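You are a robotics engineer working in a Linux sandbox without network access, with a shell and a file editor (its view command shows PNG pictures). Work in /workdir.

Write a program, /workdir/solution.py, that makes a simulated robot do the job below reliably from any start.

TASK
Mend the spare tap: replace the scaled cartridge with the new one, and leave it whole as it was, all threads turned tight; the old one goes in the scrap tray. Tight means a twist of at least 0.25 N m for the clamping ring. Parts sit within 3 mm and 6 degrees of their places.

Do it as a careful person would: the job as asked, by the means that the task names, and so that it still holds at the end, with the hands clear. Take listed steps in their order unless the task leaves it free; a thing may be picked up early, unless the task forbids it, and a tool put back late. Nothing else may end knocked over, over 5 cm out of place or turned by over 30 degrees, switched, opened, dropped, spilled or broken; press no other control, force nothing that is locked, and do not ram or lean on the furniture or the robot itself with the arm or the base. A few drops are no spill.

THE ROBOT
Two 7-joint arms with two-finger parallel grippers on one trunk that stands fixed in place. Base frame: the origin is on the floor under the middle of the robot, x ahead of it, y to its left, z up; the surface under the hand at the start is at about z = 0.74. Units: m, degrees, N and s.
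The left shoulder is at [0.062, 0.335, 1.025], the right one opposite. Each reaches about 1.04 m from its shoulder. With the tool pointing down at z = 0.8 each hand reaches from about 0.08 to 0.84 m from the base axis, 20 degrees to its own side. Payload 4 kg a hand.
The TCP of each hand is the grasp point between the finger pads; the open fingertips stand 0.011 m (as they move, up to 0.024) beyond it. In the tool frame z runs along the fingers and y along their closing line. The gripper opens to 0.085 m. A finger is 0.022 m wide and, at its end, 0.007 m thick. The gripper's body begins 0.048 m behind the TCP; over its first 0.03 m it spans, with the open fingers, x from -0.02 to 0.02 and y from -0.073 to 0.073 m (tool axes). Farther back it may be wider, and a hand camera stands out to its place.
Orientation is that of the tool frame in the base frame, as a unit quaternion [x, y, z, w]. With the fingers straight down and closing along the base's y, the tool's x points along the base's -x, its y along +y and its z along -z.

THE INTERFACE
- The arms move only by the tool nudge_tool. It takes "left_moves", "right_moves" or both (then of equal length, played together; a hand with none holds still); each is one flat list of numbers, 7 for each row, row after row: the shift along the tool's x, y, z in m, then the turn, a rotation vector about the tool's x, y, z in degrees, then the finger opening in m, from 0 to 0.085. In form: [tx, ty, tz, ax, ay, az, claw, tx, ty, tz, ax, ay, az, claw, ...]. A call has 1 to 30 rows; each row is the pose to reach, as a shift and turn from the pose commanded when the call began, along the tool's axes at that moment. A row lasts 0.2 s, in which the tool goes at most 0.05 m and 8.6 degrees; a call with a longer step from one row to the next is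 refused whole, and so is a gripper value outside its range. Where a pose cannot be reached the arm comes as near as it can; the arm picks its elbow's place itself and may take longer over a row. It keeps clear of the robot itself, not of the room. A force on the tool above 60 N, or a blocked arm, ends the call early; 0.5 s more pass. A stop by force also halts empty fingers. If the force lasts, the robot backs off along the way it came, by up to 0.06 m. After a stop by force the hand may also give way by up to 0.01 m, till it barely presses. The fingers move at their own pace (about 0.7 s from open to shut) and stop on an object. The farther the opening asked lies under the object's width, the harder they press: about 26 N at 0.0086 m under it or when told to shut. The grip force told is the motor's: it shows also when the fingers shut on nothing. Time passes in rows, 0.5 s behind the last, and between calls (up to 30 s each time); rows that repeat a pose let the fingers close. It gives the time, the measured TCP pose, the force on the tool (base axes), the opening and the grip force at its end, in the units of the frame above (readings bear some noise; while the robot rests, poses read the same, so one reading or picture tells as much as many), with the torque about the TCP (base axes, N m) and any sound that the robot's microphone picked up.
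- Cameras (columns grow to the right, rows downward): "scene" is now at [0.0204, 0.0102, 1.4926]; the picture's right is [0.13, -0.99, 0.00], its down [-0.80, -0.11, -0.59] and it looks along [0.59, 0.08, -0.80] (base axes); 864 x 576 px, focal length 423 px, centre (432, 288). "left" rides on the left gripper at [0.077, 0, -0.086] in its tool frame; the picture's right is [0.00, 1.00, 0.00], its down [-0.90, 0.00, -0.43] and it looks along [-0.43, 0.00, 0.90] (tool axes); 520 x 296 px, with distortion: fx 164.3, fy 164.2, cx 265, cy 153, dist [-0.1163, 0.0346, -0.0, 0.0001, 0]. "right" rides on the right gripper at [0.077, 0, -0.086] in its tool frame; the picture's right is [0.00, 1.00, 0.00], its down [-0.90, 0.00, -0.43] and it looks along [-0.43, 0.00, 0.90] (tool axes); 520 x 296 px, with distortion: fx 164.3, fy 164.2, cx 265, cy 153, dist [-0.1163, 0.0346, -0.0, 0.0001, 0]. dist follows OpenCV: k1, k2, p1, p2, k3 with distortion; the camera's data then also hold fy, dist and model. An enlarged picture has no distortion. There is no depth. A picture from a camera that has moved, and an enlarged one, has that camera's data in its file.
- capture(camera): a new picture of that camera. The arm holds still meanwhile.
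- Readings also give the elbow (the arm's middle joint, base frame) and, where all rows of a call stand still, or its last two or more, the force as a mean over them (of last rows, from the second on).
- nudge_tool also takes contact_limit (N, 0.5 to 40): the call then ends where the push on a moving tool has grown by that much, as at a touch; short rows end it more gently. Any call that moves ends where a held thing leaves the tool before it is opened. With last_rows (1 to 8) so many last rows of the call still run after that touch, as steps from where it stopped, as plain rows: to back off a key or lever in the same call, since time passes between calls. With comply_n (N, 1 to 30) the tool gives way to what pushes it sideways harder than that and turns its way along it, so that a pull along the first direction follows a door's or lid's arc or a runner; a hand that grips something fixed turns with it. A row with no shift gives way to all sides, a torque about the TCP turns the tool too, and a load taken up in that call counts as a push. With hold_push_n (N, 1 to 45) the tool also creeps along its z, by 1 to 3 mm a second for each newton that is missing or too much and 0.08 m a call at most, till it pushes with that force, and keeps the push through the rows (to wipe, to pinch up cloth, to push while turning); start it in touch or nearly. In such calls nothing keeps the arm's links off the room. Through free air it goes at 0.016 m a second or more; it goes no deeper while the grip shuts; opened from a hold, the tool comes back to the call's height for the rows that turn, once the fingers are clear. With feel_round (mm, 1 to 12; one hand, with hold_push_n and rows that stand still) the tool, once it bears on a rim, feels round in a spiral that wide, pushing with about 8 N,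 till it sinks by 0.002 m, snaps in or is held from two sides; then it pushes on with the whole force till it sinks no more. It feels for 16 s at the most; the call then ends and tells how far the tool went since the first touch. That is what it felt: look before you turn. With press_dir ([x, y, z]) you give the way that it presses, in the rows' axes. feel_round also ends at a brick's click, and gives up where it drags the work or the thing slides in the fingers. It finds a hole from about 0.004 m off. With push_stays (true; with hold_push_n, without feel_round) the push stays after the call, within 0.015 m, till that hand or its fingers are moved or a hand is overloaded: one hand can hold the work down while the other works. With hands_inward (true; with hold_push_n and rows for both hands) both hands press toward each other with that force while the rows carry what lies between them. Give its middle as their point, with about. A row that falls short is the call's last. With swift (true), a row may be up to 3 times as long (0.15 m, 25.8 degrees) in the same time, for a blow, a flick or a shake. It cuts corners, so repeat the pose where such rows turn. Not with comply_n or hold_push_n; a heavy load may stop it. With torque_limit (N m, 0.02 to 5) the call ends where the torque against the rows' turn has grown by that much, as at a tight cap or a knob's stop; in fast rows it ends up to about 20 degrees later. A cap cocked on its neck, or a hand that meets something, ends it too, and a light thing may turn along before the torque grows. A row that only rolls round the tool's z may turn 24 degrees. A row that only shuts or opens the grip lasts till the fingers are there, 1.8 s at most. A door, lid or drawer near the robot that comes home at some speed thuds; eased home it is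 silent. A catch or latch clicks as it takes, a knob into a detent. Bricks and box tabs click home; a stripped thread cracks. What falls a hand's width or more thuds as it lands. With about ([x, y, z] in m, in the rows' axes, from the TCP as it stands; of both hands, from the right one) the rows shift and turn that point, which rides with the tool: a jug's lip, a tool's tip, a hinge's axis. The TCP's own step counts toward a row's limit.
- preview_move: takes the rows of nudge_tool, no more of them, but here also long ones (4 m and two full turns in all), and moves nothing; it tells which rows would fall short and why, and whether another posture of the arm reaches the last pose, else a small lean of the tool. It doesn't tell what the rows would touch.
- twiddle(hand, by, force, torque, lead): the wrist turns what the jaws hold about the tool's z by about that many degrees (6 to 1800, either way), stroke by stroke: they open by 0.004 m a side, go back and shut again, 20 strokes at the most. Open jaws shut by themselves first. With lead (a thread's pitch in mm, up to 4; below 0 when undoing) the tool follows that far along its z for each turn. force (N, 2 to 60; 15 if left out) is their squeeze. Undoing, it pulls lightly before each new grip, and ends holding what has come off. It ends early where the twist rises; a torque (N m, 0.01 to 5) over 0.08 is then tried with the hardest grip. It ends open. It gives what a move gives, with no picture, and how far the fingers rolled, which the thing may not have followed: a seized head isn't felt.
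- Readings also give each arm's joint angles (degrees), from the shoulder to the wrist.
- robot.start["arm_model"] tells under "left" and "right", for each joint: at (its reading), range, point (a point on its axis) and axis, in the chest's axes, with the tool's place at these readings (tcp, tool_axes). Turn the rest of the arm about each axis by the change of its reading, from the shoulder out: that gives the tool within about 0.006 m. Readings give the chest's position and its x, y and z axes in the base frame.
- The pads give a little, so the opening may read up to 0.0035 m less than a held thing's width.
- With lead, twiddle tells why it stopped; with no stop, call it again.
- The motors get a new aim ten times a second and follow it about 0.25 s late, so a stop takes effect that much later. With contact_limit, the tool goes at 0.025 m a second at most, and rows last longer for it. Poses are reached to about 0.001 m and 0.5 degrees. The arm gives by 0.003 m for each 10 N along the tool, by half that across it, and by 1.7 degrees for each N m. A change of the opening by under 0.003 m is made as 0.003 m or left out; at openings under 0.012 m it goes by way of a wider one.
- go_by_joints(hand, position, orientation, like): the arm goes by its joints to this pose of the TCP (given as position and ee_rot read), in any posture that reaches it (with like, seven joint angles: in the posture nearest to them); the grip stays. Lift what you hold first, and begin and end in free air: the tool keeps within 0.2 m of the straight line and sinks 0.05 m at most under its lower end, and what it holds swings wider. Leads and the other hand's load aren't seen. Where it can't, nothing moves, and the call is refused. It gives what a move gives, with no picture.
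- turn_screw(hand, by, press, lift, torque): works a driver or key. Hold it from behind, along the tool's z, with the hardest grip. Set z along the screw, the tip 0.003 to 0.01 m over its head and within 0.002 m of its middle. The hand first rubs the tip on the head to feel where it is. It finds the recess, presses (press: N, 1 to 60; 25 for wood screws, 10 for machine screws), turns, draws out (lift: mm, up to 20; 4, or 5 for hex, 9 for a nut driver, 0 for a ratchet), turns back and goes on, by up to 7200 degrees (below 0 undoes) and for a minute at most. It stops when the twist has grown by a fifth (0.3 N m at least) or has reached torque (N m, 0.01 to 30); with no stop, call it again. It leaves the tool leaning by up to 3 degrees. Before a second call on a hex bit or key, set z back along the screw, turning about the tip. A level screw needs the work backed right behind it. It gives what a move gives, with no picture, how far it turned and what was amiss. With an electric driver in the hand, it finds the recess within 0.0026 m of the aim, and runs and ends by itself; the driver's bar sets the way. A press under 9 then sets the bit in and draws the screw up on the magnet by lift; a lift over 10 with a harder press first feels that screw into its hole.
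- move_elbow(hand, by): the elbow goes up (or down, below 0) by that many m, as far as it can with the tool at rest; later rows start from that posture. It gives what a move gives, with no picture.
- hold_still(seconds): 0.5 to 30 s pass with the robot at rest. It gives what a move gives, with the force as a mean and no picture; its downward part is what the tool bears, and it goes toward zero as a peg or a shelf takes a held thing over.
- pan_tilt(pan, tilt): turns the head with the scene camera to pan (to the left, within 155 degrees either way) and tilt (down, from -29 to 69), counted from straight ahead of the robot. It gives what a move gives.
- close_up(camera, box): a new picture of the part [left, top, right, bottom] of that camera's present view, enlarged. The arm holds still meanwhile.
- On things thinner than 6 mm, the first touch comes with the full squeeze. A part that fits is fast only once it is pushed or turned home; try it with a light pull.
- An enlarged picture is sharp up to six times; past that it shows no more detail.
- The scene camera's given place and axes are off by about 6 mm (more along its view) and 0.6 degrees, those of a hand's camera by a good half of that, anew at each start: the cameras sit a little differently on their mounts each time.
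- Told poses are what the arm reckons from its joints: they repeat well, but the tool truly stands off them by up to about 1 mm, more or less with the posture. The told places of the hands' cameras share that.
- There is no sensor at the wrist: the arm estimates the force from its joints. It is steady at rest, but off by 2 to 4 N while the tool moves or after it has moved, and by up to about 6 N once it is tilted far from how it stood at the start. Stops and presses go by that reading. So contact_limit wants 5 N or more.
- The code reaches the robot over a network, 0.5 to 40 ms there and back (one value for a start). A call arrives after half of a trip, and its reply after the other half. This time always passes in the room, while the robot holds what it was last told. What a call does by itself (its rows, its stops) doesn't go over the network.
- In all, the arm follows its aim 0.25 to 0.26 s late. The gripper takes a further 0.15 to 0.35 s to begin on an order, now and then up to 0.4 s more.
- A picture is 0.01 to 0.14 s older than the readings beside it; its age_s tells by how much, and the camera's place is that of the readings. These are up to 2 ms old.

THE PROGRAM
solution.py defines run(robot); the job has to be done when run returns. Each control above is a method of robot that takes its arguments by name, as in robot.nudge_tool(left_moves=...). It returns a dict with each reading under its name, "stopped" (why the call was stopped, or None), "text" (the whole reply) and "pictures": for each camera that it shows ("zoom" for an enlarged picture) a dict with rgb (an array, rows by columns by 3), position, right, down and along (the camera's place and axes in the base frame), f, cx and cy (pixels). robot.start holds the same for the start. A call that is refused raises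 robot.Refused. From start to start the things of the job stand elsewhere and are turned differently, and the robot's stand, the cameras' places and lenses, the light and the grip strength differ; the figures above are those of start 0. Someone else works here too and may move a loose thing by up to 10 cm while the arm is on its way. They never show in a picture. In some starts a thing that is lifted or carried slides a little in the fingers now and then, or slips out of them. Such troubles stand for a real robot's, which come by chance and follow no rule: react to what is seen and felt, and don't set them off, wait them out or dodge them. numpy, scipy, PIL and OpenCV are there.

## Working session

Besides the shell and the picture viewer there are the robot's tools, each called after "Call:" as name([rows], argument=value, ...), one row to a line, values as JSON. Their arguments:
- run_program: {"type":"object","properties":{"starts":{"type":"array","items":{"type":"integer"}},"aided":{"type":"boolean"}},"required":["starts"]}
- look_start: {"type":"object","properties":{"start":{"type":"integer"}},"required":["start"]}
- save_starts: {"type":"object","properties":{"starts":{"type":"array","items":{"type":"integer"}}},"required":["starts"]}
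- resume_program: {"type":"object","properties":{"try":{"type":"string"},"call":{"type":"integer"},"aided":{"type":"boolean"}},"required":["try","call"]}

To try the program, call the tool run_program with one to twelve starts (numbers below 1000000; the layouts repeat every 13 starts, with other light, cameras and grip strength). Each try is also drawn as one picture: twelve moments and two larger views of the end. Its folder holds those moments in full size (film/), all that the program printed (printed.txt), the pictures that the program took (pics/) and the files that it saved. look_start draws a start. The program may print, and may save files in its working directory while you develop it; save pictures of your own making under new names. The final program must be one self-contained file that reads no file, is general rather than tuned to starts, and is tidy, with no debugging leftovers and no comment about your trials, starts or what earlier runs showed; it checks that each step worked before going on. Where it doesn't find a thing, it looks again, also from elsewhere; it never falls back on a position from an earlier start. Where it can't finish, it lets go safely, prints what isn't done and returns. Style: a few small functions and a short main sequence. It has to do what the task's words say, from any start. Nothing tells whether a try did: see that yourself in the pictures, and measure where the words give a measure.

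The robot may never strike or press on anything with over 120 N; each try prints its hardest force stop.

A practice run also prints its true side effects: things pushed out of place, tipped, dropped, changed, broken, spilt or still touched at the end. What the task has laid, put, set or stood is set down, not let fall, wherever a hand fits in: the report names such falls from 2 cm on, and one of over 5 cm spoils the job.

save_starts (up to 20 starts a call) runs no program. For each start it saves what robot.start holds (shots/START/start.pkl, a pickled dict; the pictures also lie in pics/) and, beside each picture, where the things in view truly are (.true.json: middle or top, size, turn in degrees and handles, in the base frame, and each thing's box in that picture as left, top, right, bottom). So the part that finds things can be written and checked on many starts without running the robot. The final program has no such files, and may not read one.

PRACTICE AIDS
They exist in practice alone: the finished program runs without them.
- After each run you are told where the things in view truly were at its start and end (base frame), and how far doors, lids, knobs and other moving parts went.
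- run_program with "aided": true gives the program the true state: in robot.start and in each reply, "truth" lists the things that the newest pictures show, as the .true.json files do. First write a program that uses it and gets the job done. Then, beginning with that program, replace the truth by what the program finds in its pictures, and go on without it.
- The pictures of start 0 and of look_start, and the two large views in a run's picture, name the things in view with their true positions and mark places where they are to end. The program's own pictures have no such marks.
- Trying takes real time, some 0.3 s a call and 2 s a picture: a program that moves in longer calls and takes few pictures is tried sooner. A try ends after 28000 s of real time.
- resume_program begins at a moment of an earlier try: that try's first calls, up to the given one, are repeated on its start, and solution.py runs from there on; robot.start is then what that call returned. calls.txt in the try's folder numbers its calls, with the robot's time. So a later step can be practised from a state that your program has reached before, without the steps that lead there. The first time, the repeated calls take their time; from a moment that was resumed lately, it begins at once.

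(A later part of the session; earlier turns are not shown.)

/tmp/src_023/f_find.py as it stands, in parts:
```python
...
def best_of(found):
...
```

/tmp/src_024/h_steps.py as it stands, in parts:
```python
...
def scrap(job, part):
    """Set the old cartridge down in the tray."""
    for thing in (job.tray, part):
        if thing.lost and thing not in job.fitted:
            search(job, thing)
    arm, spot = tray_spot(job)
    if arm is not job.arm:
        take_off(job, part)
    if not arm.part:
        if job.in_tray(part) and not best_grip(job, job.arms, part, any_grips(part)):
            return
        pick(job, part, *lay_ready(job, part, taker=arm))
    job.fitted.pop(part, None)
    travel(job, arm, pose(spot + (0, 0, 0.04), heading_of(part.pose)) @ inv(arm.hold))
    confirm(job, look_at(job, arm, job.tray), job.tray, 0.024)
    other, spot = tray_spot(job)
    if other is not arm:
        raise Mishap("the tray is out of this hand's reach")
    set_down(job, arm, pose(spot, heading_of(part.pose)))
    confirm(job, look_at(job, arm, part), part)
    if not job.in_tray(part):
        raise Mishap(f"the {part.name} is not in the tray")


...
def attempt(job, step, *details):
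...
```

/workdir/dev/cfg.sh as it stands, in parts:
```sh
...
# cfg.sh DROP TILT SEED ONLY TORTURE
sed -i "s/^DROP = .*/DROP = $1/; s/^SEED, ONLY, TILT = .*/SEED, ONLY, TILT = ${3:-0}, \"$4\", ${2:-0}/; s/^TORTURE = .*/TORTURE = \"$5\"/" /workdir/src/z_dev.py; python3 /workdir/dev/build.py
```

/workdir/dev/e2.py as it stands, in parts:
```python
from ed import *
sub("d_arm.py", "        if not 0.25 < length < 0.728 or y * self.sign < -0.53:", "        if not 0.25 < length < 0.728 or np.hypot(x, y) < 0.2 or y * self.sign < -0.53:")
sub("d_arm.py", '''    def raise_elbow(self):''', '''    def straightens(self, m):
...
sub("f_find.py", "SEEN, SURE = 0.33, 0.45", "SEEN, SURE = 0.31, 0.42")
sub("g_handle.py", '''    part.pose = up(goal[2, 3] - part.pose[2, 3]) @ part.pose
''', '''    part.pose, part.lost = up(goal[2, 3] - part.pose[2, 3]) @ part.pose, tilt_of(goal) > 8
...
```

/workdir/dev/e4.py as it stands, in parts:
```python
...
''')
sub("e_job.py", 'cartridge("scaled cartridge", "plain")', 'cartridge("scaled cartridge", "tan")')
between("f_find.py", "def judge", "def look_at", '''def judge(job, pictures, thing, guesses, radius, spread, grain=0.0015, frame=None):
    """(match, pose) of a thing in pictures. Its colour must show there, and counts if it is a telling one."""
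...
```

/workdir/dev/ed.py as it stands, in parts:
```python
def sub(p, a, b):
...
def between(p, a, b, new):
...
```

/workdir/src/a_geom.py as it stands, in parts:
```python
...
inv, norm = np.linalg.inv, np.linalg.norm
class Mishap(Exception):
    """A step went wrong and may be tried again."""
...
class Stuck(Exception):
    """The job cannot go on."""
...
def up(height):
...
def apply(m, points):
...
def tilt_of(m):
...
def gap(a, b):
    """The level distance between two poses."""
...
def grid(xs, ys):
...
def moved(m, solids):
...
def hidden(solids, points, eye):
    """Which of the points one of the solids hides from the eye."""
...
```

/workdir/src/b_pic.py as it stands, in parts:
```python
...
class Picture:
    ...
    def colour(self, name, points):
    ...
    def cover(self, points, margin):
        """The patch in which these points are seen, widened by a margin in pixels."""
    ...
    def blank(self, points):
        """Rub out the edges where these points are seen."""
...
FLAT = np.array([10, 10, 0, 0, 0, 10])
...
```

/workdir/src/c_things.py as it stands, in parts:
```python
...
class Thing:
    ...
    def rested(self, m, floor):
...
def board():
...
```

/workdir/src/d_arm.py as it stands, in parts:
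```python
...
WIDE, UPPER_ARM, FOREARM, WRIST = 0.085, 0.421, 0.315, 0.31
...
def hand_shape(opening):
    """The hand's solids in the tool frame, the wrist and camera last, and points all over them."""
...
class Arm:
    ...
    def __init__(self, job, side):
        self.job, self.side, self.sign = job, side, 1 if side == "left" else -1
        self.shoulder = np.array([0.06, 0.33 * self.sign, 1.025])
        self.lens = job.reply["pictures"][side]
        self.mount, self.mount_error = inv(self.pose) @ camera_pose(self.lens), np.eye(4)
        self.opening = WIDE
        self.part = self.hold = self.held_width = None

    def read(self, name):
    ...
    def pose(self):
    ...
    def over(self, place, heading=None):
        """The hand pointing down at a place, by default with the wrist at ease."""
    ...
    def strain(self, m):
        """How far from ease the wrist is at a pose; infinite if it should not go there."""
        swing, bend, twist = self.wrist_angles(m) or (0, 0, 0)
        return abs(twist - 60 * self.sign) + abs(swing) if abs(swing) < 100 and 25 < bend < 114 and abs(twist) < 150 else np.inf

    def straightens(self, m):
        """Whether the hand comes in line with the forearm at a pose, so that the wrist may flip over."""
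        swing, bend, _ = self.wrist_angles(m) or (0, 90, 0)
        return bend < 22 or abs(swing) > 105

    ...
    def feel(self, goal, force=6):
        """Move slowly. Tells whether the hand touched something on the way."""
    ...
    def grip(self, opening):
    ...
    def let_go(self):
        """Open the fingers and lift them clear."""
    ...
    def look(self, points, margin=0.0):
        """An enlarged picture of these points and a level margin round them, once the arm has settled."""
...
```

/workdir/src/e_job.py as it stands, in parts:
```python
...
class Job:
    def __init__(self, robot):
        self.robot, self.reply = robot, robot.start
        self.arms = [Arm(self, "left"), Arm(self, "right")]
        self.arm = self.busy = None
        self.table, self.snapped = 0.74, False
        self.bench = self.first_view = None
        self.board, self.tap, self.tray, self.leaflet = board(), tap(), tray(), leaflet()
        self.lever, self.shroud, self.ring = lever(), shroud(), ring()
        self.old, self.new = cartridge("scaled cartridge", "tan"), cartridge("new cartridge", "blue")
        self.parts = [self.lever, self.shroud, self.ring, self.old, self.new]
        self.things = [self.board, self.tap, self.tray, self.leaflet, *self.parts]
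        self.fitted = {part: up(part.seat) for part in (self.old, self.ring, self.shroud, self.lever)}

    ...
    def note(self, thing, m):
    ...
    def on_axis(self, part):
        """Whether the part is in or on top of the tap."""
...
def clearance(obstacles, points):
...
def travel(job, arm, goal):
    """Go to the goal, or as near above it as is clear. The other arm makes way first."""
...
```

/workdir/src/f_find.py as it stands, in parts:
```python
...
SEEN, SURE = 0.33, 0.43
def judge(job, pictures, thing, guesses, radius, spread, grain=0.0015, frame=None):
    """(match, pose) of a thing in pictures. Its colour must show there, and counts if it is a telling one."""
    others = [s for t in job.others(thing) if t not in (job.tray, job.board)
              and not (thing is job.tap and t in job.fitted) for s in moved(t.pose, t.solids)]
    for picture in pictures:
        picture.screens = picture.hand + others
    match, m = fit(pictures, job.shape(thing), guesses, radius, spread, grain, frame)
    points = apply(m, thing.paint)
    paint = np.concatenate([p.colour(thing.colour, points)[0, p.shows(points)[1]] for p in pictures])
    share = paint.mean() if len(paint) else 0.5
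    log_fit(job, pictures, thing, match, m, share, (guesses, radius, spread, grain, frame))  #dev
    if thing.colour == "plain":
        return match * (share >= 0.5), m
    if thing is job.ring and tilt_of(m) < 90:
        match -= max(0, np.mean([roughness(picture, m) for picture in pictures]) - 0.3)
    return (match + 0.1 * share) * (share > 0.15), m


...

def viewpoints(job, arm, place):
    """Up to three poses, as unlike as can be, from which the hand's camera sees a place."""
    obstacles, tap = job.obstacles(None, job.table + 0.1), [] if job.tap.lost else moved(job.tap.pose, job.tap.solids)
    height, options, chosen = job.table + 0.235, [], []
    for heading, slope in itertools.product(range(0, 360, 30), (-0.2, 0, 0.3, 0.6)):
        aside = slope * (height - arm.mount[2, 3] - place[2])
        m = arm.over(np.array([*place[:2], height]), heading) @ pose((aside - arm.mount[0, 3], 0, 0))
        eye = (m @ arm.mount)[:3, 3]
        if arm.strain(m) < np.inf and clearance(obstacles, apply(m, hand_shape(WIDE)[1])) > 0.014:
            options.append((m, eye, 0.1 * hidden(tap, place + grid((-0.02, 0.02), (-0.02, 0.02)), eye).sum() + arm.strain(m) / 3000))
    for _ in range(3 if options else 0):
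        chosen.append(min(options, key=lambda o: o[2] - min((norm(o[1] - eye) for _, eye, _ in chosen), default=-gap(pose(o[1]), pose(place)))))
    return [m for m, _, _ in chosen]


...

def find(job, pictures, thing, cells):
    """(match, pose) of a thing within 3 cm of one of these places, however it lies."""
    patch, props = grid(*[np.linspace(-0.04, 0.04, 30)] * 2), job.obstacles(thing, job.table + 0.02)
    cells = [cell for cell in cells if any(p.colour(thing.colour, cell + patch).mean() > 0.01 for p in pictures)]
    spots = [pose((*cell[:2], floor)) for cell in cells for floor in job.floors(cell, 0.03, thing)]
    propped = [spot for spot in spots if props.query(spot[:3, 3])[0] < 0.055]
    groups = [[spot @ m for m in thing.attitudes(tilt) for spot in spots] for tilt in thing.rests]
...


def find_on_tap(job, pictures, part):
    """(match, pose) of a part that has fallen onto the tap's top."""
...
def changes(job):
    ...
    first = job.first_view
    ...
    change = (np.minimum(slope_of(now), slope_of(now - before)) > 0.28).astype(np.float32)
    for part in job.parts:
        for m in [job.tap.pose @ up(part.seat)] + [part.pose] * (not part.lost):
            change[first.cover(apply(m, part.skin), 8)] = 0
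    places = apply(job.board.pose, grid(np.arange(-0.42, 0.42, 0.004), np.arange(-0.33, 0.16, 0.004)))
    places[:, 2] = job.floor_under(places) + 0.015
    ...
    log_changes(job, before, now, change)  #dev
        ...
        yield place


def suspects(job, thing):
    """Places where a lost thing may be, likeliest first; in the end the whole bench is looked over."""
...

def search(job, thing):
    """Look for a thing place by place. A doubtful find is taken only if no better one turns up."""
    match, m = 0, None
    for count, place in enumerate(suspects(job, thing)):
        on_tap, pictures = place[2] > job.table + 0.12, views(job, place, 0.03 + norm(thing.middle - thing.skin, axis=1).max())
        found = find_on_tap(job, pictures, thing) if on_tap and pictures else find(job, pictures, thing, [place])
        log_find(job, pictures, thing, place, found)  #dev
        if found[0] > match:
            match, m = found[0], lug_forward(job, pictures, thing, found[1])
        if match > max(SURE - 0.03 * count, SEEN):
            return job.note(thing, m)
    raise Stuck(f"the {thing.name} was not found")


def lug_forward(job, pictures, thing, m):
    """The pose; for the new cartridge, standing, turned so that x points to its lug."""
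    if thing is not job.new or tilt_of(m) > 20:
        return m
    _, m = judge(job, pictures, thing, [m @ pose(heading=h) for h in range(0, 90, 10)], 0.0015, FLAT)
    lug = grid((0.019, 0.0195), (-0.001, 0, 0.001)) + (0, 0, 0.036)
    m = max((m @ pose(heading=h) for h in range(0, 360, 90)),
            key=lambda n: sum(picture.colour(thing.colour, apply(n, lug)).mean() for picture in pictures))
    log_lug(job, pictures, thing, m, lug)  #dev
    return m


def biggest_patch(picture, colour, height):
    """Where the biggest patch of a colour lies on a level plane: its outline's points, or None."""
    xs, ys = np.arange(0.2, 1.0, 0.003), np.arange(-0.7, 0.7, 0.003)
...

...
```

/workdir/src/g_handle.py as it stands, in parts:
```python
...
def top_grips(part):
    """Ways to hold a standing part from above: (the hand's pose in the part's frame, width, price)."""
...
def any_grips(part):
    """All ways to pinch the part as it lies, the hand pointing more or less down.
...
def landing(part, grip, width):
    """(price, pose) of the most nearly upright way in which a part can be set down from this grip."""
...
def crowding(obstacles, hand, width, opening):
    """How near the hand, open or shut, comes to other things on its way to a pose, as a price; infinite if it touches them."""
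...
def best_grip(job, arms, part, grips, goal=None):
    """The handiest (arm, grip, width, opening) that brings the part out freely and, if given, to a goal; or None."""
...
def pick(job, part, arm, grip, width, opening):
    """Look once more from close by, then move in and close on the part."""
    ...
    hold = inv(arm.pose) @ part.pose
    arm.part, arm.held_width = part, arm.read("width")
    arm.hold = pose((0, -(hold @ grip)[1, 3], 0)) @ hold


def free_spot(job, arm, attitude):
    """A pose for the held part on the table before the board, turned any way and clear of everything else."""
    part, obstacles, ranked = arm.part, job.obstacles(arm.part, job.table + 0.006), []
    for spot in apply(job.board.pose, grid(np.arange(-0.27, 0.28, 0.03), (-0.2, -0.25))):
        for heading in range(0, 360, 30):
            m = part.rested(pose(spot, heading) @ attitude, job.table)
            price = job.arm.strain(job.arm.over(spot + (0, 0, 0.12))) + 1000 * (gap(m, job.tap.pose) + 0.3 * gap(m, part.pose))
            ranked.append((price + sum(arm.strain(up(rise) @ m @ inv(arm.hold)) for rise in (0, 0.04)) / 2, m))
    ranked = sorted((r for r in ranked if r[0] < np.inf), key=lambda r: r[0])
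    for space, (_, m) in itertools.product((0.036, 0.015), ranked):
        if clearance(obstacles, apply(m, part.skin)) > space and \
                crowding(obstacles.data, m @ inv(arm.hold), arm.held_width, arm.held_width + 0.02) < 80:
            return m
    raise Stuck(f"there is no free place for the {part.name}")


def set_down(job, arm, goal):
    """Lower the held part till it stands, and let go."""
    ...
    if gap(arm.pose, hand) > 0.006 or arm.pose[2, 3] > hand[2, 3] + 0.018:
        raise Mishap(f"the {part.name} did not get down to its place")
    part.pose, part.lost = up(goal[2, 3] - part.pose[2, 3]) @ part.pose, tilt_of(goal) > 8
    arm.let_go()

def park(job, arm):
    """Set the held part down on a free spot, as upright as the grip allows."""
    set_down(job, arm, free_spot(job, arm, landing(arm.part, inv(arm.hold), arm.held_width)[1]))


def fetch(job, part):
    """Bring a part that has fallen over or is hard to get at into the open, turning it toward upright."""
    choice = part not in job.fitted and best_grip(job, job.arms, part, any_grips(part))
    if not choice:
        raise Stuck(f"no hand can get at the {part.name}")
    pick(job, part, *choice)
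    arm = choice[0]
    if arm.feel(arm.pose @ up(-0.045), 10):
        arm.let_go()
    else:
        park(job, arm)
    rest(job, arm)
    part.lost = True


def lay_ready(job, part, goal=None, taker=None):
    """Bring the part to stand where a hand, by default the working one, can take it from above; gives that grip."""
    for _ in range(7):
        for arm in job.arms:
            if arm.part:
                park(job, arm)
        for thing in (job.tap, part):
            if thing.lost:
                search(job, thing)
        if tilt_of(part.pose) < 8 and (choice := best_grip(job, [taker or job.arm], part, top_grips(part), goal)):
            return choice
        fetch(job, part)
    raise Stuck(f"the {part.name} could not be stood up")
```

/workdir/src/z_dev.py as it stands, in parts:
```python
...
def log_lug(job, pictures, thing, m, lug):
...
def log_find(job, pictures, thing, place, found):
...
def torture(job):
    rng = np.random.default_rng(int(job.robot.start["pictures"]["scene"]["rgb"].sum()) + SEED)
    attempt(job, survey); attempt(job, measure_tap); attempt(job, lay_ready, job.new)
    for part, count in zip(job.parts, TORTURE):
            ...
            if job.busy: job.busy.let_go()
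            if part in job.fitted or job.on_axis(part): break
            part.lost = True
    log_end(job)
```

```bash
cd /workdir/dev && export OMP_NUM_THREADS=1; cat > e5.py <<'E'
from ed import *
sub("f_find.py", "for picture in pictures]) - 0.3)", "for picture in pictures]) - 0.25)")
between("f_find.py", "def viewpoints", "def find(", '''def viewpoints(job, arm, place, height):
    """Up to three poses at a height from which the hand's camera sees a place: from above, then as unlike as can be."""
    obstacles, tap = job.obstacles(None, height - 0.06), [] if job.tap.lost else moved(job.tap.pose, job.tap.solids)
    options, chosen = [], []
    for heading, slope in itertools.product(range(0, 360, 30), (-0.2, 0, 0.3, 0.6)):
        aside = slope * (height - arm.mount[2, 3] - place[2])
        m = arm.over(np.array([*place[:2], height]), heading) @ pose((aside - arm.mount[0, 3], 0, 0))
        eye = (m @ arm.mount)[:3, 3]
        if arm.strain(m) < np.inf and clearance(obstacles, apply(m, hand_shape(WIDE)[1])) > 0.014:
            options.append((m, eye, 0.1 * hidden(tap, place + grid((-0.02, 0.02), (-0.02, 0.02)), eye).sum() + arm.strain(m) / 3000))
    for _ in range(3 if options else 0):
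        chosen.append(min(options, key=lambda o: o[2] - min((norm(o[1] - eye) for _, eye, _ in chosen), default=-gap(pose(o[1]), pose(place)))))
    return [m for m, _, _ in chosen]


def views(job, place, reach, count=3, height=0.235):
    """Pictures of a place from several sides, by the hand in use if it gets there, with the known parts rubbed out."""
    arms = sorted(job.arms, key=lambda arm: (arm.strain(arm.over(place + (0, 0, 0.05))) == np.inf, arm is not (job.busy or job.arm)))
    for arm in arms:
        if poses := viewpoints(job, arm, place, job.table + height)[:count]:
            break
    arm.opening, pictures = arm.opening if arm.part else WIDE, []
    for m in poses:
        with contextlib.suppress(OutOfReach):
            travel(job, arm, m)
            pictures.append(arm.look(place + [(0, 0, -0.02), (0, 0, 0.04)], reach))
    for picture, part in itertools.product(pictures, job.parts):
        if not part.lost and not job.on_axis(part):
            picture.blank(apply(part.pose, part.skin))
    return pictures


''')
between("f_find.py", "def search", "def biggest_patch", '''def search(job, thing):
    """Look for a thing place by place. A doubtful find is taken only if no better one turns up."""
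    match, m = 0, None
    for count, place in enumerate(suspects(job, thing)):
        on_tap, pictures = place[2] > job.table + 0.12, views(job, place, 0.03 + norm(thing.middle - thing.skin, axis=1).max())
        found = find_on_tap(job, pictures, thing) if on_tap and pictures else find(job, pictures, thing, [place])
        log_find(job, pictures, thing, place, found)  #dev
        match, m = best_of([(match, m), found])
        if match > max(SURE - 0.03 * count, SEEN):
            return job.note(thing, m)
    raise Stuck(f"the {thing.name} was not found")


def find_lug(job, part):
    """Look straight down on a standing cartridge from close by, and turn its pose so that x points to its lug."""
    part.lost, lug = True, grid((0.019, 0.0195), (-0.001, 0, 0.001)) + (0, 0, 0.036)
    for height in (0.12, 0.17, 0.235):
        if pictures := views(job, part.place(), 0.025, 1, part.pose[2, 3] - job.table + height):
            match, m = judge(job, pictures, part, [part.pose @ pose(heading=h) for h in range(0, 90, 10)], 0.0045, FLAT)
            if match > SEEN:
                m = max((m @ pose(heading=h) for h in range(0, 360, 90)),
                        key=lambda n: pictures[0].colour(part.colour, apply(n, lug)).mean())
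                log_lug(job, pictures, part, m, lug)  #dev
                return job.note(part, m)
    raise Mishap(f"the {part.name}'s lug was not seen")


''')
sub("d_arm.py", "self.part = self.hold = self.held_width = None", "self.part = self.hold = self.held_width = self.stand = None")
sub("d_arm.py", "abs(swing) < 100 and 25 < bend < 114", "abs(swing) < 100 and 20 < bend < 114")
sub("d_arm.py", "return bend < 22 or", "return bend < 18 or")
sub("g_handle.py", "    arm.part, arm.held_width = part, arm.read(\"width\")\n", "    arm.part, arm.held_width, arm.stand = part, arm.read(\"width\"), landing(part, grip, width)[1]\n")
between("g_handle.py", "def free_spot", "def set_down", '''def free_spot(job, arm, attitude):
    """A pose for the held part on the table before the board, turned any way and clear of everything else; or None."""
    part, obstacles, ranked = arm.part, job.obstacles(arm.part, job.table + 0.006), []
    for spot in apply(job.board.pose, grid(np.arange(-0.27, 0.28, 0.03), (-0.2, -0.25))):
        handy = max(job.arm.strain(job.arm.over(spot + (0, 0, height))) for height in (0.02, 0.12))
        for heading in range(0, 360, 30) if all(norm(spot - taken) > 0.06 for taken in job.taken) else ():
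            m = part.rested(pose(spot, heading) @ attitude, job.table)
            price = min(handy, 1000) + 1000 * (gap(m, job.tap.pose) + 0.3 * gap(m, part.pose))
            ranked.append((price + sum(arm.strain(up(rise) @ m @ inv(arm.hold)) for rise in (0, 0.04)) / 2, m))
    ranked = sorted((r for r in ranked if r[0] < np.inf), key=lambda r: r[0])
    for space, (_, m) in itertools.product((0.036, 0.015), ranked):
        if clearance(obstacles, apply(m, part.skin)) > space and \\
                crowding(obstacles.data, m @ inv(arm.hold), arm.held_width, arm.held_width + 0.02) < 80:
            return m


''')
sub("g_handle.py", '''        raise Mishap(f"the {part.name} did not get down to its place")
''', '''        job.taken.append(goal[:3, 3])
        raise Mishap(f"the {part.name} did not get down to its place")
''')
sub("e_job.py", "self.table, self.snapped = 0.74, False", "self.table, self.snapped, self.taken = 0.74, False, []")
between("g_handle.py", "def park", None, '''def park(job, arm):
    """Set the held part down on a free spot: as upright as the grip allows, or else as it is."""
    for attitude in (arm.stand, pose(-arm.part.pose[:3, 3]) @ arm.part.pose):
        if (spot := free_spot(job, arm, attitude)) is not None:
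            return set_down(job, arm, spot)
    raise Stuck(f"there is no free place for the {arm.part.name}")


def fetch(job, wanted):
    """Bring a part that has fallen over or is hard to get at into the open, turning it toward upright.
    If no hand can get at it, a part that lies next to it is moved."""
    near = [part for part in job.parts if part not in job.fitted and not part.lost and norm(part.place() - wanted.place()) < 0.1]
    for part in sorted(near, key=lambda part: norm(part.place() - wanted.place())):
        if choice := best_grip(job, job.arms, part, any_grips(part)):
            arm = pick(job, part, *choice)
            if arm.feel(arm.pose @ up(-0.045), 10):
                arm.let_go()
            else:
                park(job, arm)
            part.lost = True
            return
    raise Stuck(f"no hand can get at the {wanted.name}")


def locate(job):
    """Look for whatever has been lost sight of."""
    for thing in (job.tap, job.tray, *job.parts):
        if thing.lost and thing not in job.fitted:
            search(job, thing)


def lay_ready(job, part, goal=None, taker=None):
    """Bring the part to stand where a hand, by default the working one, can take it from above; gives that grip."""
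    for _ in range(7):
        for arm in job.arms:
            if arm.part:
                park(job, arm)
        locate(job)
        if tilt_of(part.pose) < 8:
            if part is job.new and goal is not None:
                find_lug(job, part)
            if choice := best_grip(job, [taker or job.arm], part, top_grips(part), goal):
                return choice
        fetch(job, part)
    raise Stuck(f"the {part.name} could not be stood up")


''')
sub("g_handle.py", "    arm.hold = pose((0, -(hold @ grip)[1, 3], 0)) @ hold\n", "    arm.hold = pose((0, -(hold @ grip)[1, 3], 0)) @ hold\n    return arm\n")
E
python3 e5.py; python3 build.py; grep -n "lost" ../src/h_steps.py
```

```text
1620 lines
10:        if part.lost and part not in job.fitted:
79:        if thing.lost and thing not in job.fitted:
125:    if tap.lost:
132:        part.lost = True
140:        part.lost = True
231:    if job.tap.lost:
```

```bash
cd /workdir/dev && export OMP_NUM_THREADS=1; cat > e6.py <<'E'
from ed import *
sub("h_steps.py", '''        if part.lost and part not in job.fitted:
            search(job, part)
''', '''        locate(job)
''')
sub("h_steps.py", '''    for thing in (job.tray, part):
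        if thing.lost and thing not in job.fitted:
            search(job, thing)
''', '''    locate(job)
''')
sub("h_steps.py", '''    if tap.lost:
        search(job, tap)
    if not arm.part:
        pick(job, part, *lay_ready(job, part, None''', '''    locate(job)
    if not arm.part:
        pick(job, part, *lay_ready(job, part, None''')
sub("h_steps.py", '''    if job.tap.lost:
        search(job, job.tap)
    arm.opening = WIDE''', '''    locate(job)
    arm.opening = WIDE''')
between("f_find.py", "    for part in job.parts:\n        for m in [job.tap.pose @", "    places = apply(job.board.pose, grid(np.arange(-0.42", '''    known = [apply(m, part.skin) for part in job.parts for m in [job.tap.pose @ up(part.seat)] + [part.pose] * (not part.lost)]
    for points in known + [apply(arm.pose, hand_shape(WIDE)[1]) for arm in job.arms]:
        change[first.cover(points, 8)] = 0
''')
sub("z_dev.py", "            if part in job.fitted or job.on_axis(part): break\n            part.lost = True\n", "            break\n")
sub("z_dev.py", "    attempt(job, survey); attempt(job, measure_tap); attempt(job, lay_ready, job.new)", "    attempt(job, survey); attempt(job, measure_tap); attempt(job, lay_ready, job.new, job.tap.pose)")
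E
python3 e6.py; ./cfg.sh 0 0 1 "" 22221
```

```text
1614 lines
```

Call:
run_program(starts=[39,41,44,45,48,49,50,51], aided=true)

```text
start 39: the program ran to its end; ended at 1618 s after 782 calls; force stops 0; side effects: tap handle was dropped, not set down; tap old was dropped, not set down; tap new was dropped, not set down; tap ring was dropped, not set down; picture: runs/026_start39/film.png
truly, at the start (base frame, m): new cartridge middle [0.471, -0.117, 0.757], turned 95.0 degrees; domed shroud middle [0.643, 0.06, 0.878], turned 0.0 degrees; mixer lever middle [0.643, 0.027, 0.905], turned 0.0 degrees; tap scrap top [0.608, 0.23, 0.752], turned -90.0 degrees; spare tap middle [0.643, 0.027, 0.812], turned 0.0 degrees
truly, at the end (base frame, m): new cartridge middle [0.462, 0.031, 0.775], turned -134.0 degrees; clamping ring middle [0.464, -0.149, 0.747], turned 117.0 degrees; domed shroud middle [0.431, -0.067, 0.753], turned -92.0 degrees; mixer lever middle [0.454, 0.152, 0.753], turned -12.0 degrees; scaled cartridge middle [0.609, 0.231, 0.787], turned 138.0 degrees; tap scrap top [0.608, 0.23, 0.752], turned -90.0 degrees; spare tap middle [0.643, 0.026, 0.812], turned 0.0 degrees; red work board middle [0.663, 0.035, 0.744], turned -90.0 degrees; scrap tray middle [0.608, 0.23, 0.76], turned -90.0 degrees
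Trying again: the new cartridge is not where it was.
  29   58.1 MISHAP the new cartridge is not where it was
  78  153.9 DROPPED lever [0.486, 0.001, 0.753] yaw 154.0 tilt 180
 135  275.7 READY lever after 122 s at [ 0.4221 -0.0953  0.7527] tilt 0; true [0.421, -0.096, 0.753] yaw -71.0 tilt 0
 146  300.3 DROPPED lever [0.523, 0.113, 0.761] yaw -75.0 tilt 0
 157  313.1 READY lever after 13 s at [0.5241 0.1136 0.7607] tilt 0; true [0.523, 0.113, 0.761] yaw -75.0 tilt 0
 180  379.0 DROPPED shroud [0.643, 0.066, 0.896] yaw -2.0 tilt 21
 231  475.2 READY shroud after 96 s at [ 0.4635 -0.0589  0.7533] tilt 0; true [0.463, -0.059, 0.753] yaw -31.0 tilt 0
 242  498.1 DROPPED shroud [0.497, 0.056, 0.753] yaw -169.0 tilt 180
 299  628.1 READY shroud after 130 s at [ 0.404  -0.1544  0.7533] tilt 0; true [0.404, -0.155, 0.753] yaw -125.0 tilt 0
 356  743.7 DROPPED clamping ring [0.5, 0.126, 0.747] yaw -65.0 tilt 180
 414  868.9 READY clamping ring after 125 s at [ 0.4076 -0.1872  0.7473] tilt 0; true [0.407, -0.188, 0.747] yaw 149.0 tilt 0
 425  892.9 DROPPED clamping ring [0.585, 0.135, 0.772] yaw -60.0 tilt 126
 533 1127.4 READY clamping ring after 235 s at [ 0.4572 -0.1775  0.7473] tilt 0; true [0.457, -0.178, 0.747] yaw 146.0 tilt 0
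 555 1168.7 DROPPED scaled cartridge [0.481, 0.042, 0.758] yaw 25.0 tilt 90
 639 1346.8 READY scaled cartridge after 178 s at [0.4643 0.031  0.7753] tilt 0; true [0.463, 0.032, 0.775] yaw 180.0 tilt 0
 650 1370.1 DROPPED scaled cartridge [0.633, 0.076, 0.898] yaw -170.0 tilt 46
 710 1480.8 READY scaled cartridge after 111 s at [0.4586 0.0275 0.7753] tilt 0; true [0.458, 0.027, 0.775] yaw 135.0 tilt 0
 737 1531.5 DROPPED new cartridge [0.49, -0.053, 0.758] yaw 10.0 tilt 90
 782 1616.1 READY new cartridge after 85 s at [0.4644 0.0318 0.7753] tilt 0; true [0.462, 0.031, 0.775] yaw -134.0 tilt 0
 782 1616.1 END real 1682

start 41: the program ran to its end; ended at 764 s after 430 calls; force stops 0; side effects: none; picture: runs/026_start41/film.png
truly, at the start (base frame, m): new cartridge middle [0.562, -0.29, 0.783], turned 83.0 degrees; domed shroud middle [0.643, -0.04, 0.878], turned 0.0 degrees; mixer lever middle [0.643, -0.073, 0.905], turned 0.0 degrees; tap scrap top [0.608, 0.13, 0.752], turned -90.0 degrees
truly, at the end (base frame, m): new cartridge middle [0.562, -0.29, 0.783], turned 83.0 degrees; clamping ring middle [0.46, -0.182, 0.747], turned 33.0 degrees; domed shroud middle [0.462, 0.057, 0.753], turned 56.0 degrees; mixer lever middle [0.461, -0.065, 0.753], turned -1.0 degrees; scaled cartridge middle [0.643, -0.041, 0.875], turned 3.0 degrees; tap scrap top [0.609, 0.13, 0.752], turned -90.0 degrees; spare tap middle [0.643, -0.074, 0.812], turned 0.0 degrees; red work board middle [0.663, -0.065, 0.744], turned -90.0 degrees; scrap tray middle [0.609, 0.13, 0.76], turned -90.0 degrees
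  41   68.5 DROPPED lever [0.476, 0.118, 0.753] yaw -156.0 tilt 180
  99  179.2 READY lever after 111 s at [ 0.4267 -0.0748  0.7524] tilt 0; true [0.425, -0.075, 0.753] yaw -80.0 tilt 0
 110  203.1 DROPPED lever [0.502, -0.057, 0.752] yaw -12.0 tilt 15
 143  257.0 READY lever after 54 s at [ 0.4602 -0.063   0.7524] tilt 0; true [0.461, -0.065, 0.753] yaw 0.0 tilt 0
 165  297.1 DROPPED shroud [0.595, 0.0, 0.789] yaw 0.0 tilt 0
 198  356.4 READY shroud after 59 s at [0.4618 0.0586 0.753 ] tilt 0; true [0.462, 0.059, 0.753] yaw 2.0 tilt 0
 209  378.9 DROPPED shroud [0.636, -0.05, 0.893] yaw -9.0 tilt 40
 251  457.6 READY shroud after 79 s at [0.4615 0.058  0.753 ] tilt 0; true [0.462, 0.058, 0.753] yaw 56.0 tilt 0
 312  564.5 DROPPED clamping ring [0.646, -0.041, 0.886] yaw 94.0 tilt 21
 354  639.0 READY clamping ring after 74 s at [ 0.4594 -0.1821  0.747 ] tilt 0; true [0.46, -0.182, 0.747] yaw 33.0 tilt 0
Trying again: the clamping ring is not where it was.
 357  645.8 MISHAP the clamping ring is not where it was
Trying again: the clamping ring is not where it was.
 371  668.8 MISHAP the clamping ring is not where it was
Trying again: the clamping ring is not where it was.
 385  692.4 MISHAP the clamping ring is not where it was
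Trying again: the clamping ring is not where it was.
 399  715.6 MISHAP the clamping ring is not where it was
Trying again: the clamping ring is not where it was.
 413  738.4 MISHAP the clamping ring is not where it was
Trying again: the clamping ring is not where it was.
 427  761.3 MISHAP the clamping ring is not where it was
 428  761.3 FAILED clamping ring: it went wrong too often; true [0.46, -0.182, 0.747] yaw 33.0 tilt 0
 430  763.8 END real 815

start 44: the program ran to its end; ended at 166 s after 81 calls; force stops 0; side effects: none; picture: runs/026_start44/film.png
truly, at the start (base frame, m): new cartridge middle [0.556, -0.203, 0.783], turned -40.0 degrees; domed shroud middle [0.643, 0.06, 0.878], turned 0.0 degrees; mixer lever middle [0.643, 0.027, 0.905], turned 0.0 degrees; tap scrap top [0.608, 0.23, 0.752], turned -90.0 degrees; spare tap middle [0.643, 0.026, 0.812], turned 0.0 degrees
truly, at the end (base frame, m): new cartridge middle [0.46, -0.021, 0.775], turned -31.0 degrees; domed shroud middle [0.643, 0.06, 0.878], turned 0.0 degrees; mixer lever middle [0.705, 0.162, 0.765], turned -162.0 degrees; scaled cartridge middle [0.643, 0.059, 0.875], turned 0.0 degrees; tap scrap top [0.608, 0.23, 0.752], turned -90.0 degrees; scrap tray middle [0.608, 0.23, 0.76], turned -90.0 degrees; spare tap middle [0.643, 0.026, 0.812], turned 0.0 degrees; red work board middle [0.663, 0.035, 0.744], turned -90.0 degrees; spare tap leaflet middle [0.925, -0.048, 0.873], turned -93.0 degrees
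  68  121.4 DROPPED lever [0.705, 0.162, 0.765] yaw -162.0 tilt 90
  79  139.1 FAILED lever: no hand can get at the lever; true [0.705, 0.162, 0.765] yaw -162.0 tilt 90
  81  166.1 END real 176

start 45: the program ran to its end; ended at 970 s after 287 calls; force stops 0; side effects: tap handle is still touched; picture: runs/026_start45/film.png
truly, at the start (base frame, m): new cartridge middle [0.503, -0.302, 0.783], turned -9.0 degrees; domed shroud middle [0.593, -0.09, 0.878], turned 0.0 degrees; mixer lever middle [0.593, -0.123, 0.905], turned 0.0 degrees; tap scrap top [0.558, 0.08, 0.752], turned -90.0 degrees; scrap tray middle [0.558, 0.08, 0.76], turned -90.0 degrees; spare tap middle [0.593, -0.123, 0.812], turned 0.0 degrees; red work board middle [0.613, -0.115, 0.744], turned -90.0 degrees
truly, at the end (base frame, m): new cartridge middle [0.503, -0.302, 0.783], turned -9.0 degrees; domed shroud middle [0.593, -0.09, 0.878], turned 0.0 degrees; mixer lever middle [0.162, 0.047, 0.099], turned 75.0 degrees; scaled cartridge middle [0.593, -0.091, 0.875], turned 0.0 degrees; tap scrap top [0.558, 0.08, 0.752], turned -90.0 degrees; scrap tray middle [0.558, 0.08, 0.76], turned -90.0 degrees; spare tap middle [0.593, -0.123, 0.812], turned 0.0 degrees; red work board middle [0.613, -0.115, 0.744], turned -90.0 degrees; spare tap leaflet middle [0.893, -0.034, 0.873], turned -85.0 degrees
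  42   69.2 DROPPED lever [0.594, -0.114, 0.924] yaw 1.0 tilt 0
  62  100.7 READY lever after 32 s at [ 0.594  -0.1138  0.9232] tilt 3; true [0.594, -0.114, 0.924] yaw 1.0 tilt 0
  73  122.0 DROPPED lever [0.162, 0.047, 0.1] yaw 88.0 tilt 113
Trying again: the lever is not where it was.
 159  502.7 MISHAP the lever is not where it was
 285  938.5 FAILED lever: no hand can get at the lever; true [0.162, 0.047, 0.099] yaw 75.0 tilt 114
 287  970.2 END real 1826

start 48: the program ran to its end; ended at 1010 s after 505 calls; force stops 0; side effects: none; picture: runs/026_start48/film.png
truly, at the start (base frame, m): new cartridge middle [0.541, -0.154, 0.783], turned -12.0 degrees; domed shroud middle [0.643, 0.06, 0.878], turned 0.0 degrees; mixer lever middle [0.643, 0.027, 0.905], turned 0.0 degrees; tap scrap top [0.608, 0.23, 0.752], turned -90.0 degrees
truly, at the end (base frame, m): new cartridge middle [0.544, -0.163, 0.783], turned -24.0 degrees; clamping ring middle [0.432, -0.167, 0.764], turned 151.0 degrees; domed shroud middle [0.461, -0.024, 0.753], turned -23.0 degrees; mixer lever middle [0.461, 0.097, 0.753], turned -180.0 degrees; scaled cartridge middle [0.643, 0.059, 0.875], turned 0.0 degrees; tap scrap top [0.608, 0.23, 0.752], turned -90.0 degrees; spare tap middle [0.643, 0.026, 0.812], turned 0.0 degrees; red work board middle [0.663, 0.035, 0.744], turned -90.0 degrees; scrap tray middle [0.608, 0.23, 0.76], turned -90.0 degrees
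  42   79.6 DROPPED lever [0.529, 0.082, 0.761] yaw -118.0 tilt 0
  75  139.1 READY lever after 60 s at [0.4441 0.038  0.7526] tilt 0; true [0.445, 0.036, 0.753] yaw -30.0 tilt 0
  86  165.8 DROPPED lever [0.516, -0.135, 0.757] yaw -53.0 tilt 175
 167  330.5 READY lever after 165 s at [0.4268 0.0794 0.7526] tilt 0; true [0.426, 0.078, 0.753] yaw -99.0 tilt 0
 189  374.0 DROPPED shroud [0.645, 0.057, 0.888] yaw 14.0 tilt 15
 232  451.7 READY shroud after 78 s at [ 0.4606 -0.0233  0.7532] tilt 0; true [0.461, -0.025, 0.753] yaw 9.0 tilt 0
 243  475.9 DROPPED shroud [0.643, 0.064, 0.888] yaw 8.0 tilt 16
 285  553.5 READY shroud after 78 s at [ 0.4599 -0.0241  0.7532] tilt 0; true [0.461, -0.025, 0.753] yaw -23.0 tilt 0
 341  665.1 DROPPED clamping ring [0.585, 0.008, 0.783] yaw 2.0 tilt 180
 503 1007.5 FAILED clamping ring: the clamping ring could not be stood up; true [0.428, -0.164, 0.764] yaw 151.0 tilt 90
 505 1009.9 END real 1050

start 49: the program ran to its end; ended at 1176 s after 565 calls; force stops 0; side effects: tap ring was dropped, not set down; tap handle was dropped, not set down; picture: runs/026_start49/film.png
truly, at the start (base frame, m): new cartridge middle [0.491, 0.001, 0.783], turned -35.0 degrees; domed shroud middle [0.593, 0.11, 0.878], turned 0.0 degrees; mixer lever middle [0.593, 0.077, 0.905], turned 0.0 degrees; tap scrap top [0.558, 0.28, 0.752], turned -90.0 degrees; scrap tray middle [0.558, 0.28, 0.76], turned -90.0 degrees
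truly, at the end (base frame, m): new cartridge middle [0.491, 0.001, 0.783], turned -35.0 degrees; clamping ring middle [0.468, 0.16, 0.753], turned 25.0 degrees; domed shroud middle [0.42, 0.18, 0.753], turned -43.0 degrees; mixer lever middle [0.412, 0.05, 0.753], turned 0.0 degrees; scaled cartridge middle [0.593, 0.108, 0.875], turned 0.0 degrees; tap scrap top [0.559, 0.285, 0.752], turned -93.0 degrees; spare tap middle [0.593, 0.076, 0.812], turned 0.0 degrees; red work board middle [0.613, 0.085, 0.744], turned -90.0 degrees; scrap tray middle [0.559, 0.285, 0.76], turned -93.0 degrees
  52   92.0 DROPPED lever [0.485, 0.235, 0.761] yaw -142.0 tilt 0
  92  178.1 READY lever after 86 s at [0.3871 0.1885 0.7527] tilt 0; true [0.383, 0.189, 0.753] yaw -120.0 tilt 0
 103  203.0 DROPPED lever [0.495, 0.103, 0.766] yaw -120.0 tilt 35
Trying again: the lever is not where it was.
 144  335.0 MISHAP the lever is not where it was
 187  439.1 READY lever after 236 s at [0.397  0.0549 0.7527] tilt 0; true [0.395, 0.054, 0.753] yaw -30.0 tilt 0
 209  480.8 DROPPED shroud [0.58, 0.112, 0.893] yaw -6.0 tilt 40
 288  639.5 READY shroud after 159 s at [0.4142 0.1718 0.7533] tilt 0; true [0.412, 0.171, 0.753] yaw -74.0 tilt 0
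 299  661.6 DROPPED shroud [0.581, 0.105, 0.893] yaw -70.0 tilt 40
 377  804.7 READY shroud after 143 s at [0.4136 0.1732 0.7533] tilt 0; true [0.412, 0.173, 0.753] yaw -44.0 tilt 0
 435  910.2 DROPPED clamping ring [0.459, 0.163, 0.752] yaw 28.0 tilt 169
Trying again: the fingers missed the clamping ring.
 457  951.8 MISHAP the fingers missed the clamping ring
Trying again: the fingers missed the clamping ring.
 481 1000.5 MISHAP the fingers missed the clamping ring
Trying again: the fingers missed the clamping ring.
 505 1048.1 MISHAP the fingers missed the clamping ring
Trying again: the fingers missed the clamping ring.
 524 1088.5 MISHAP the fingers missed the clamping ring
Trying again: the fingers missed the clamping ring.
 543 1131.5 MISHAP the fingers missed the clamping ring
Trying again: the fingers missed the clamping ring.
 562 1174.6 MISHAP the fingers missed the clamping ring
 563 1174.6 FAILED clamping ring: it went wrong too often; true [0.468, 0.16, 0.753] yaw 25.0 tilt 166
 565 1176.3 END real 1397

start 50: the program ran to its end; ended at 870 s after 324 calls; force stops 0; side effects: none; picture: runs/026_start50/film.png
truly, at the start (base frame, m): new cartridge middle [0.537, 0.003, 0.783], turned 163.0 degrees; domed shroud middle [0.643, 0.01, 0.878], turned 0.0 degrees; mixer lever middle [0.643, -0.023, 0.905], turned 0.0 degrees; tap scrap top [0.608, 0.18, 0.752], turned -90.0 degrees; spare tap middle [0.643, -0.023, 0.812], turned 0.0 degrees
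truly, at the end (base frame, m): new cartridge middle [0.537, 0.003, 0.783], turned 163.0 degrees; domed shroud middle [0.643, 0.01, 0.878], turned 0.0 degrees; mixer lever middle [0.449, -0.02, 0.753], turned 101.0 degrees; scaled cartridge middle [0.643, 0.009, 0.875], turned 0.0 degrees; tap scrap top [0.6, 0.184, 0.752], turned -93.0 degrees; scrap tray middle [0.6, 0.184, 0.76], turned -93.0 degrees; spare tap middle [0.643, -0.023, 0.812], turned 0.0 degrees; red work board middle [0.663, -0.015, 0.744], turned -90.0 degrees; spare tap leaflet middle [0.957, -0.028, 0.873], turned -91.0 degrees
  42   76.1 DROPPED lever [0.48, 0.135, 0.75] yaw -99.0 tilt 13
  76  134.8 READY lever after 59 s at [0.4599 0.0722 0.7531] tilt 0; true [0.46, 0.073, 0.753] yaw -180.0 tilt 0
  87  159.9 DROPPED lever [0.419, 0.049, 0.753] yaw 107.0 tilt 180
Trying again: the fingers missed the lever.
 161  316.0 MISHAP the fingers missed the lever
Trying again: the fingers missed the lever.
 190  393.4 MISHAP the fingers missed the lever
Trying again: the fingers missed the lever.
 219  492.2 MISHAP the fingers missed the lever
Trying again: the lever is not where it was.
 254  619.2 MISHAP the lever is not where it was
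Trying again: the lever is not where it was.
 289  735.8 MISHAP the lever is not where it was
Trying again: the lever is not where it was.
 321  867.5 MISHAP the lever is not where it was
 322  867.5 FAILED lever: it went wrong too often; true [0.449, -0.02, 0.753] yaw 101.0 tilt 0
 324  869.9 END real 1199

start 51: the program ran to its end; ended at 1330 s after 681 calls; force stops 0; side effects: tap old was dropped, not set down; tap ring was dropped, not set down; tap handle was dropped, not set down; picture: runs/026_start51/film.png
truly, at the start (base frame, m): new cartridge middle [0.512, -0.236, 0.757], turned -85.0 degrees; domed shroud middle [0.693, -0.09, 0.878], turned 0.0 degrees; mixer lever middle [0.693, -0.123, 0.905], turned 0.0 degrees; tap scrap top [0.658, 0.08, 0.752], turned -90.0 degrees; scrap tray middle [0.658, 0.08, 0.76], turned -90.0 degrees
truly, at the end (base frame, m): new cartridge middle [0.513, -0.143, 0.775], turned 43.0 degrees; clamping ring middle [0.514, 0.04, 0.747], turned -77.0 degrees; domed shroud middle [0.512, -0.051, 0.753], turned -96.0 degrees; mixer lever middle [0.492, -0.259, 0.753], turned -30.0 degrees; scaled cartridge middle [0.639, 0.077, 0.787], turned -80.0 degrees; tap scrap top [0.658, 0.091, 0.752], turned -88.0 degrees; spare tap middle [0.693, -0.124, 0.812], turned 0.0 degrees; red work board middle [0.713, -0.115, 0.744], turned -90.0 degrees; scrap tray middle [0.658, 0.091, 0.76], turned -88.0 degrees; spare tap leaflet middle [0.984, -0.083, 0.873], turned -94.0 degrees
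Trying again: it found no way there; nothing moved.
  64  116.1 MISHAP it found no way there; nothing moved
  69  124.8 DROPPED lever [0.573, -0.142, 0.76] yaw -66.0 tilt 90
 104  186.6 READY lever after 62 s at [ 0.4953 -0.0542  0.7531] tilt 0; true [0.503, -0.055, 0.753] yaw 82.0 tilt 0
 115  211.6 DROPPED lever [0.437, -0.042, 0.753] yaw 90.0 tilt 180
 180  326.3 READY lever after 115 s at [ 0.4731 -0.2273  0.7531] tilt 0; true [0.471, -0.226, 0.753] yaw -108.0 tilt 0
 202  370.3 DROPPED shroud [0.66, -0.005, 0.772] yaw -14.0 tilt 127
 237  443.3 READY shroud after 73 s at [ 0.5107 -0.0461  0.7537] tilt 0; true [0.511, -0.045, 0.753] yaw -36.0 tilt 0
 248  466.1 DROPPED shroud [0.637, -0.149, 0.789] yaw -38.0 tilt 0
 281  528.7 READY shroud after 63 s at [ 0.5122 -0.0499  0.7537] tilt 0; true [0.512, -0.049, 0.753] yaw -97.0 tilt 0
 338  640.6 DROPPED clamping ring [0.661, -0.047, 0.783] yaw -75.0 tilt 180
 398  774.0 READY clamping ring after 133 s at [0.4578 0.1335 0.7477] tilt 0; true [0.458, 0.134, 0.747] yaw 173.0 tilt 0
 409  799.5 DROPPED clamping ring [0.553, 0.062, 0.747] yaw 174.0 tilt 180
 466  906.1 READY clamping ring after 107 s at [0.4599 0.0808 0.7477] tilt 0; true [0.46, 0.081, 0.747] yaw -46.0 tilt 0
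 488  944.1 DROPPED scaled cartridge [0.562, -0.105, 0.758] yaw -15.0 tilt 90
 522 1015.1 READY scaled cartridge after 71 s at [0.469  0.1616 0.7757] tilt 0; true [0.467, 0.161, 0.775] yaw -51.0 tilt 0
 533 1039.8 DROPPED scaled cartridge [0.587, -0.04, 0.765] yaw -120.0 tilt 90
 567 1105.7 READY scaled cartridge after 66 s at [0.4681 0.1011 0.7757] tilt 0; true [0.465, 0.101, 0.775] yaw -78.0 tilt 0
 597 1154.8 DROPPED new cartridge [0.676, -0.084, 0.897] yaw 85.0 tilt 58
 680 1327.9 READY new cartridge after 173 s at [ 0.5135 -0.1416  0.7757] tilt 0; true [0.513, -0.143, 0.775] yaw 43.0 tilt 0
 680 1327.9 END real 1322
```

```bash
cd /workdir; ls; ls runs | tail -20; wc -l src/*; cat dev/cfg.sh; cat dev/lg.sh
```

```text
dev
pics
runs
shots
solution.py
src
start0
024_start40
024_start42
024_start43
024_start45
024_start46
024_start47
025_start40
025_start42
025_start43
025_start45
025_start46
025_start47
026_start39
026_start41
026_start44
026_start45
026_start48
026_start49
026_start50
026_start51
  177 src/a_geom.py
  160 src/b_pic.py
  117 src/c_things.py
  191 src/d_arm.py
  106 src/e_job.py
  261 src/f_find.py
  176 src/g_handle.py
  296 src/h_steps.py
  130 src/z_dev.py
 1614 total
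#!/bin/bash
# cfg.sh DROP TILT SEED ONLY TORTURE
sed -i "s/^DROP = .*/DROP = $1/; s/^SEED, ONLY, TILT = .*/SEED, ONLY, TILT = ${3:-0}, \"$4\", ${2:-0}/; s/^TORTURE = .*/TORTURE = \"$5\"/" /workdir/src/z_dev.py; python3 /workdir/dev/build.py
#!/bin/bash
# lg.sh run start fromcall tocall
awk -v a=$3 -v b=$4 '$1>=a && $1<=b' /workdir/runs/$1_start$2/log.txt | grep -v TRUTH | sed 's/  */ /g; s/stopped in row/row/; s/the force on the tool changed by as much as wa/touch/; s/contact_limit/cl/; s/clamping //; s/ cartridge//' | cut -c1-${W:-200}
```

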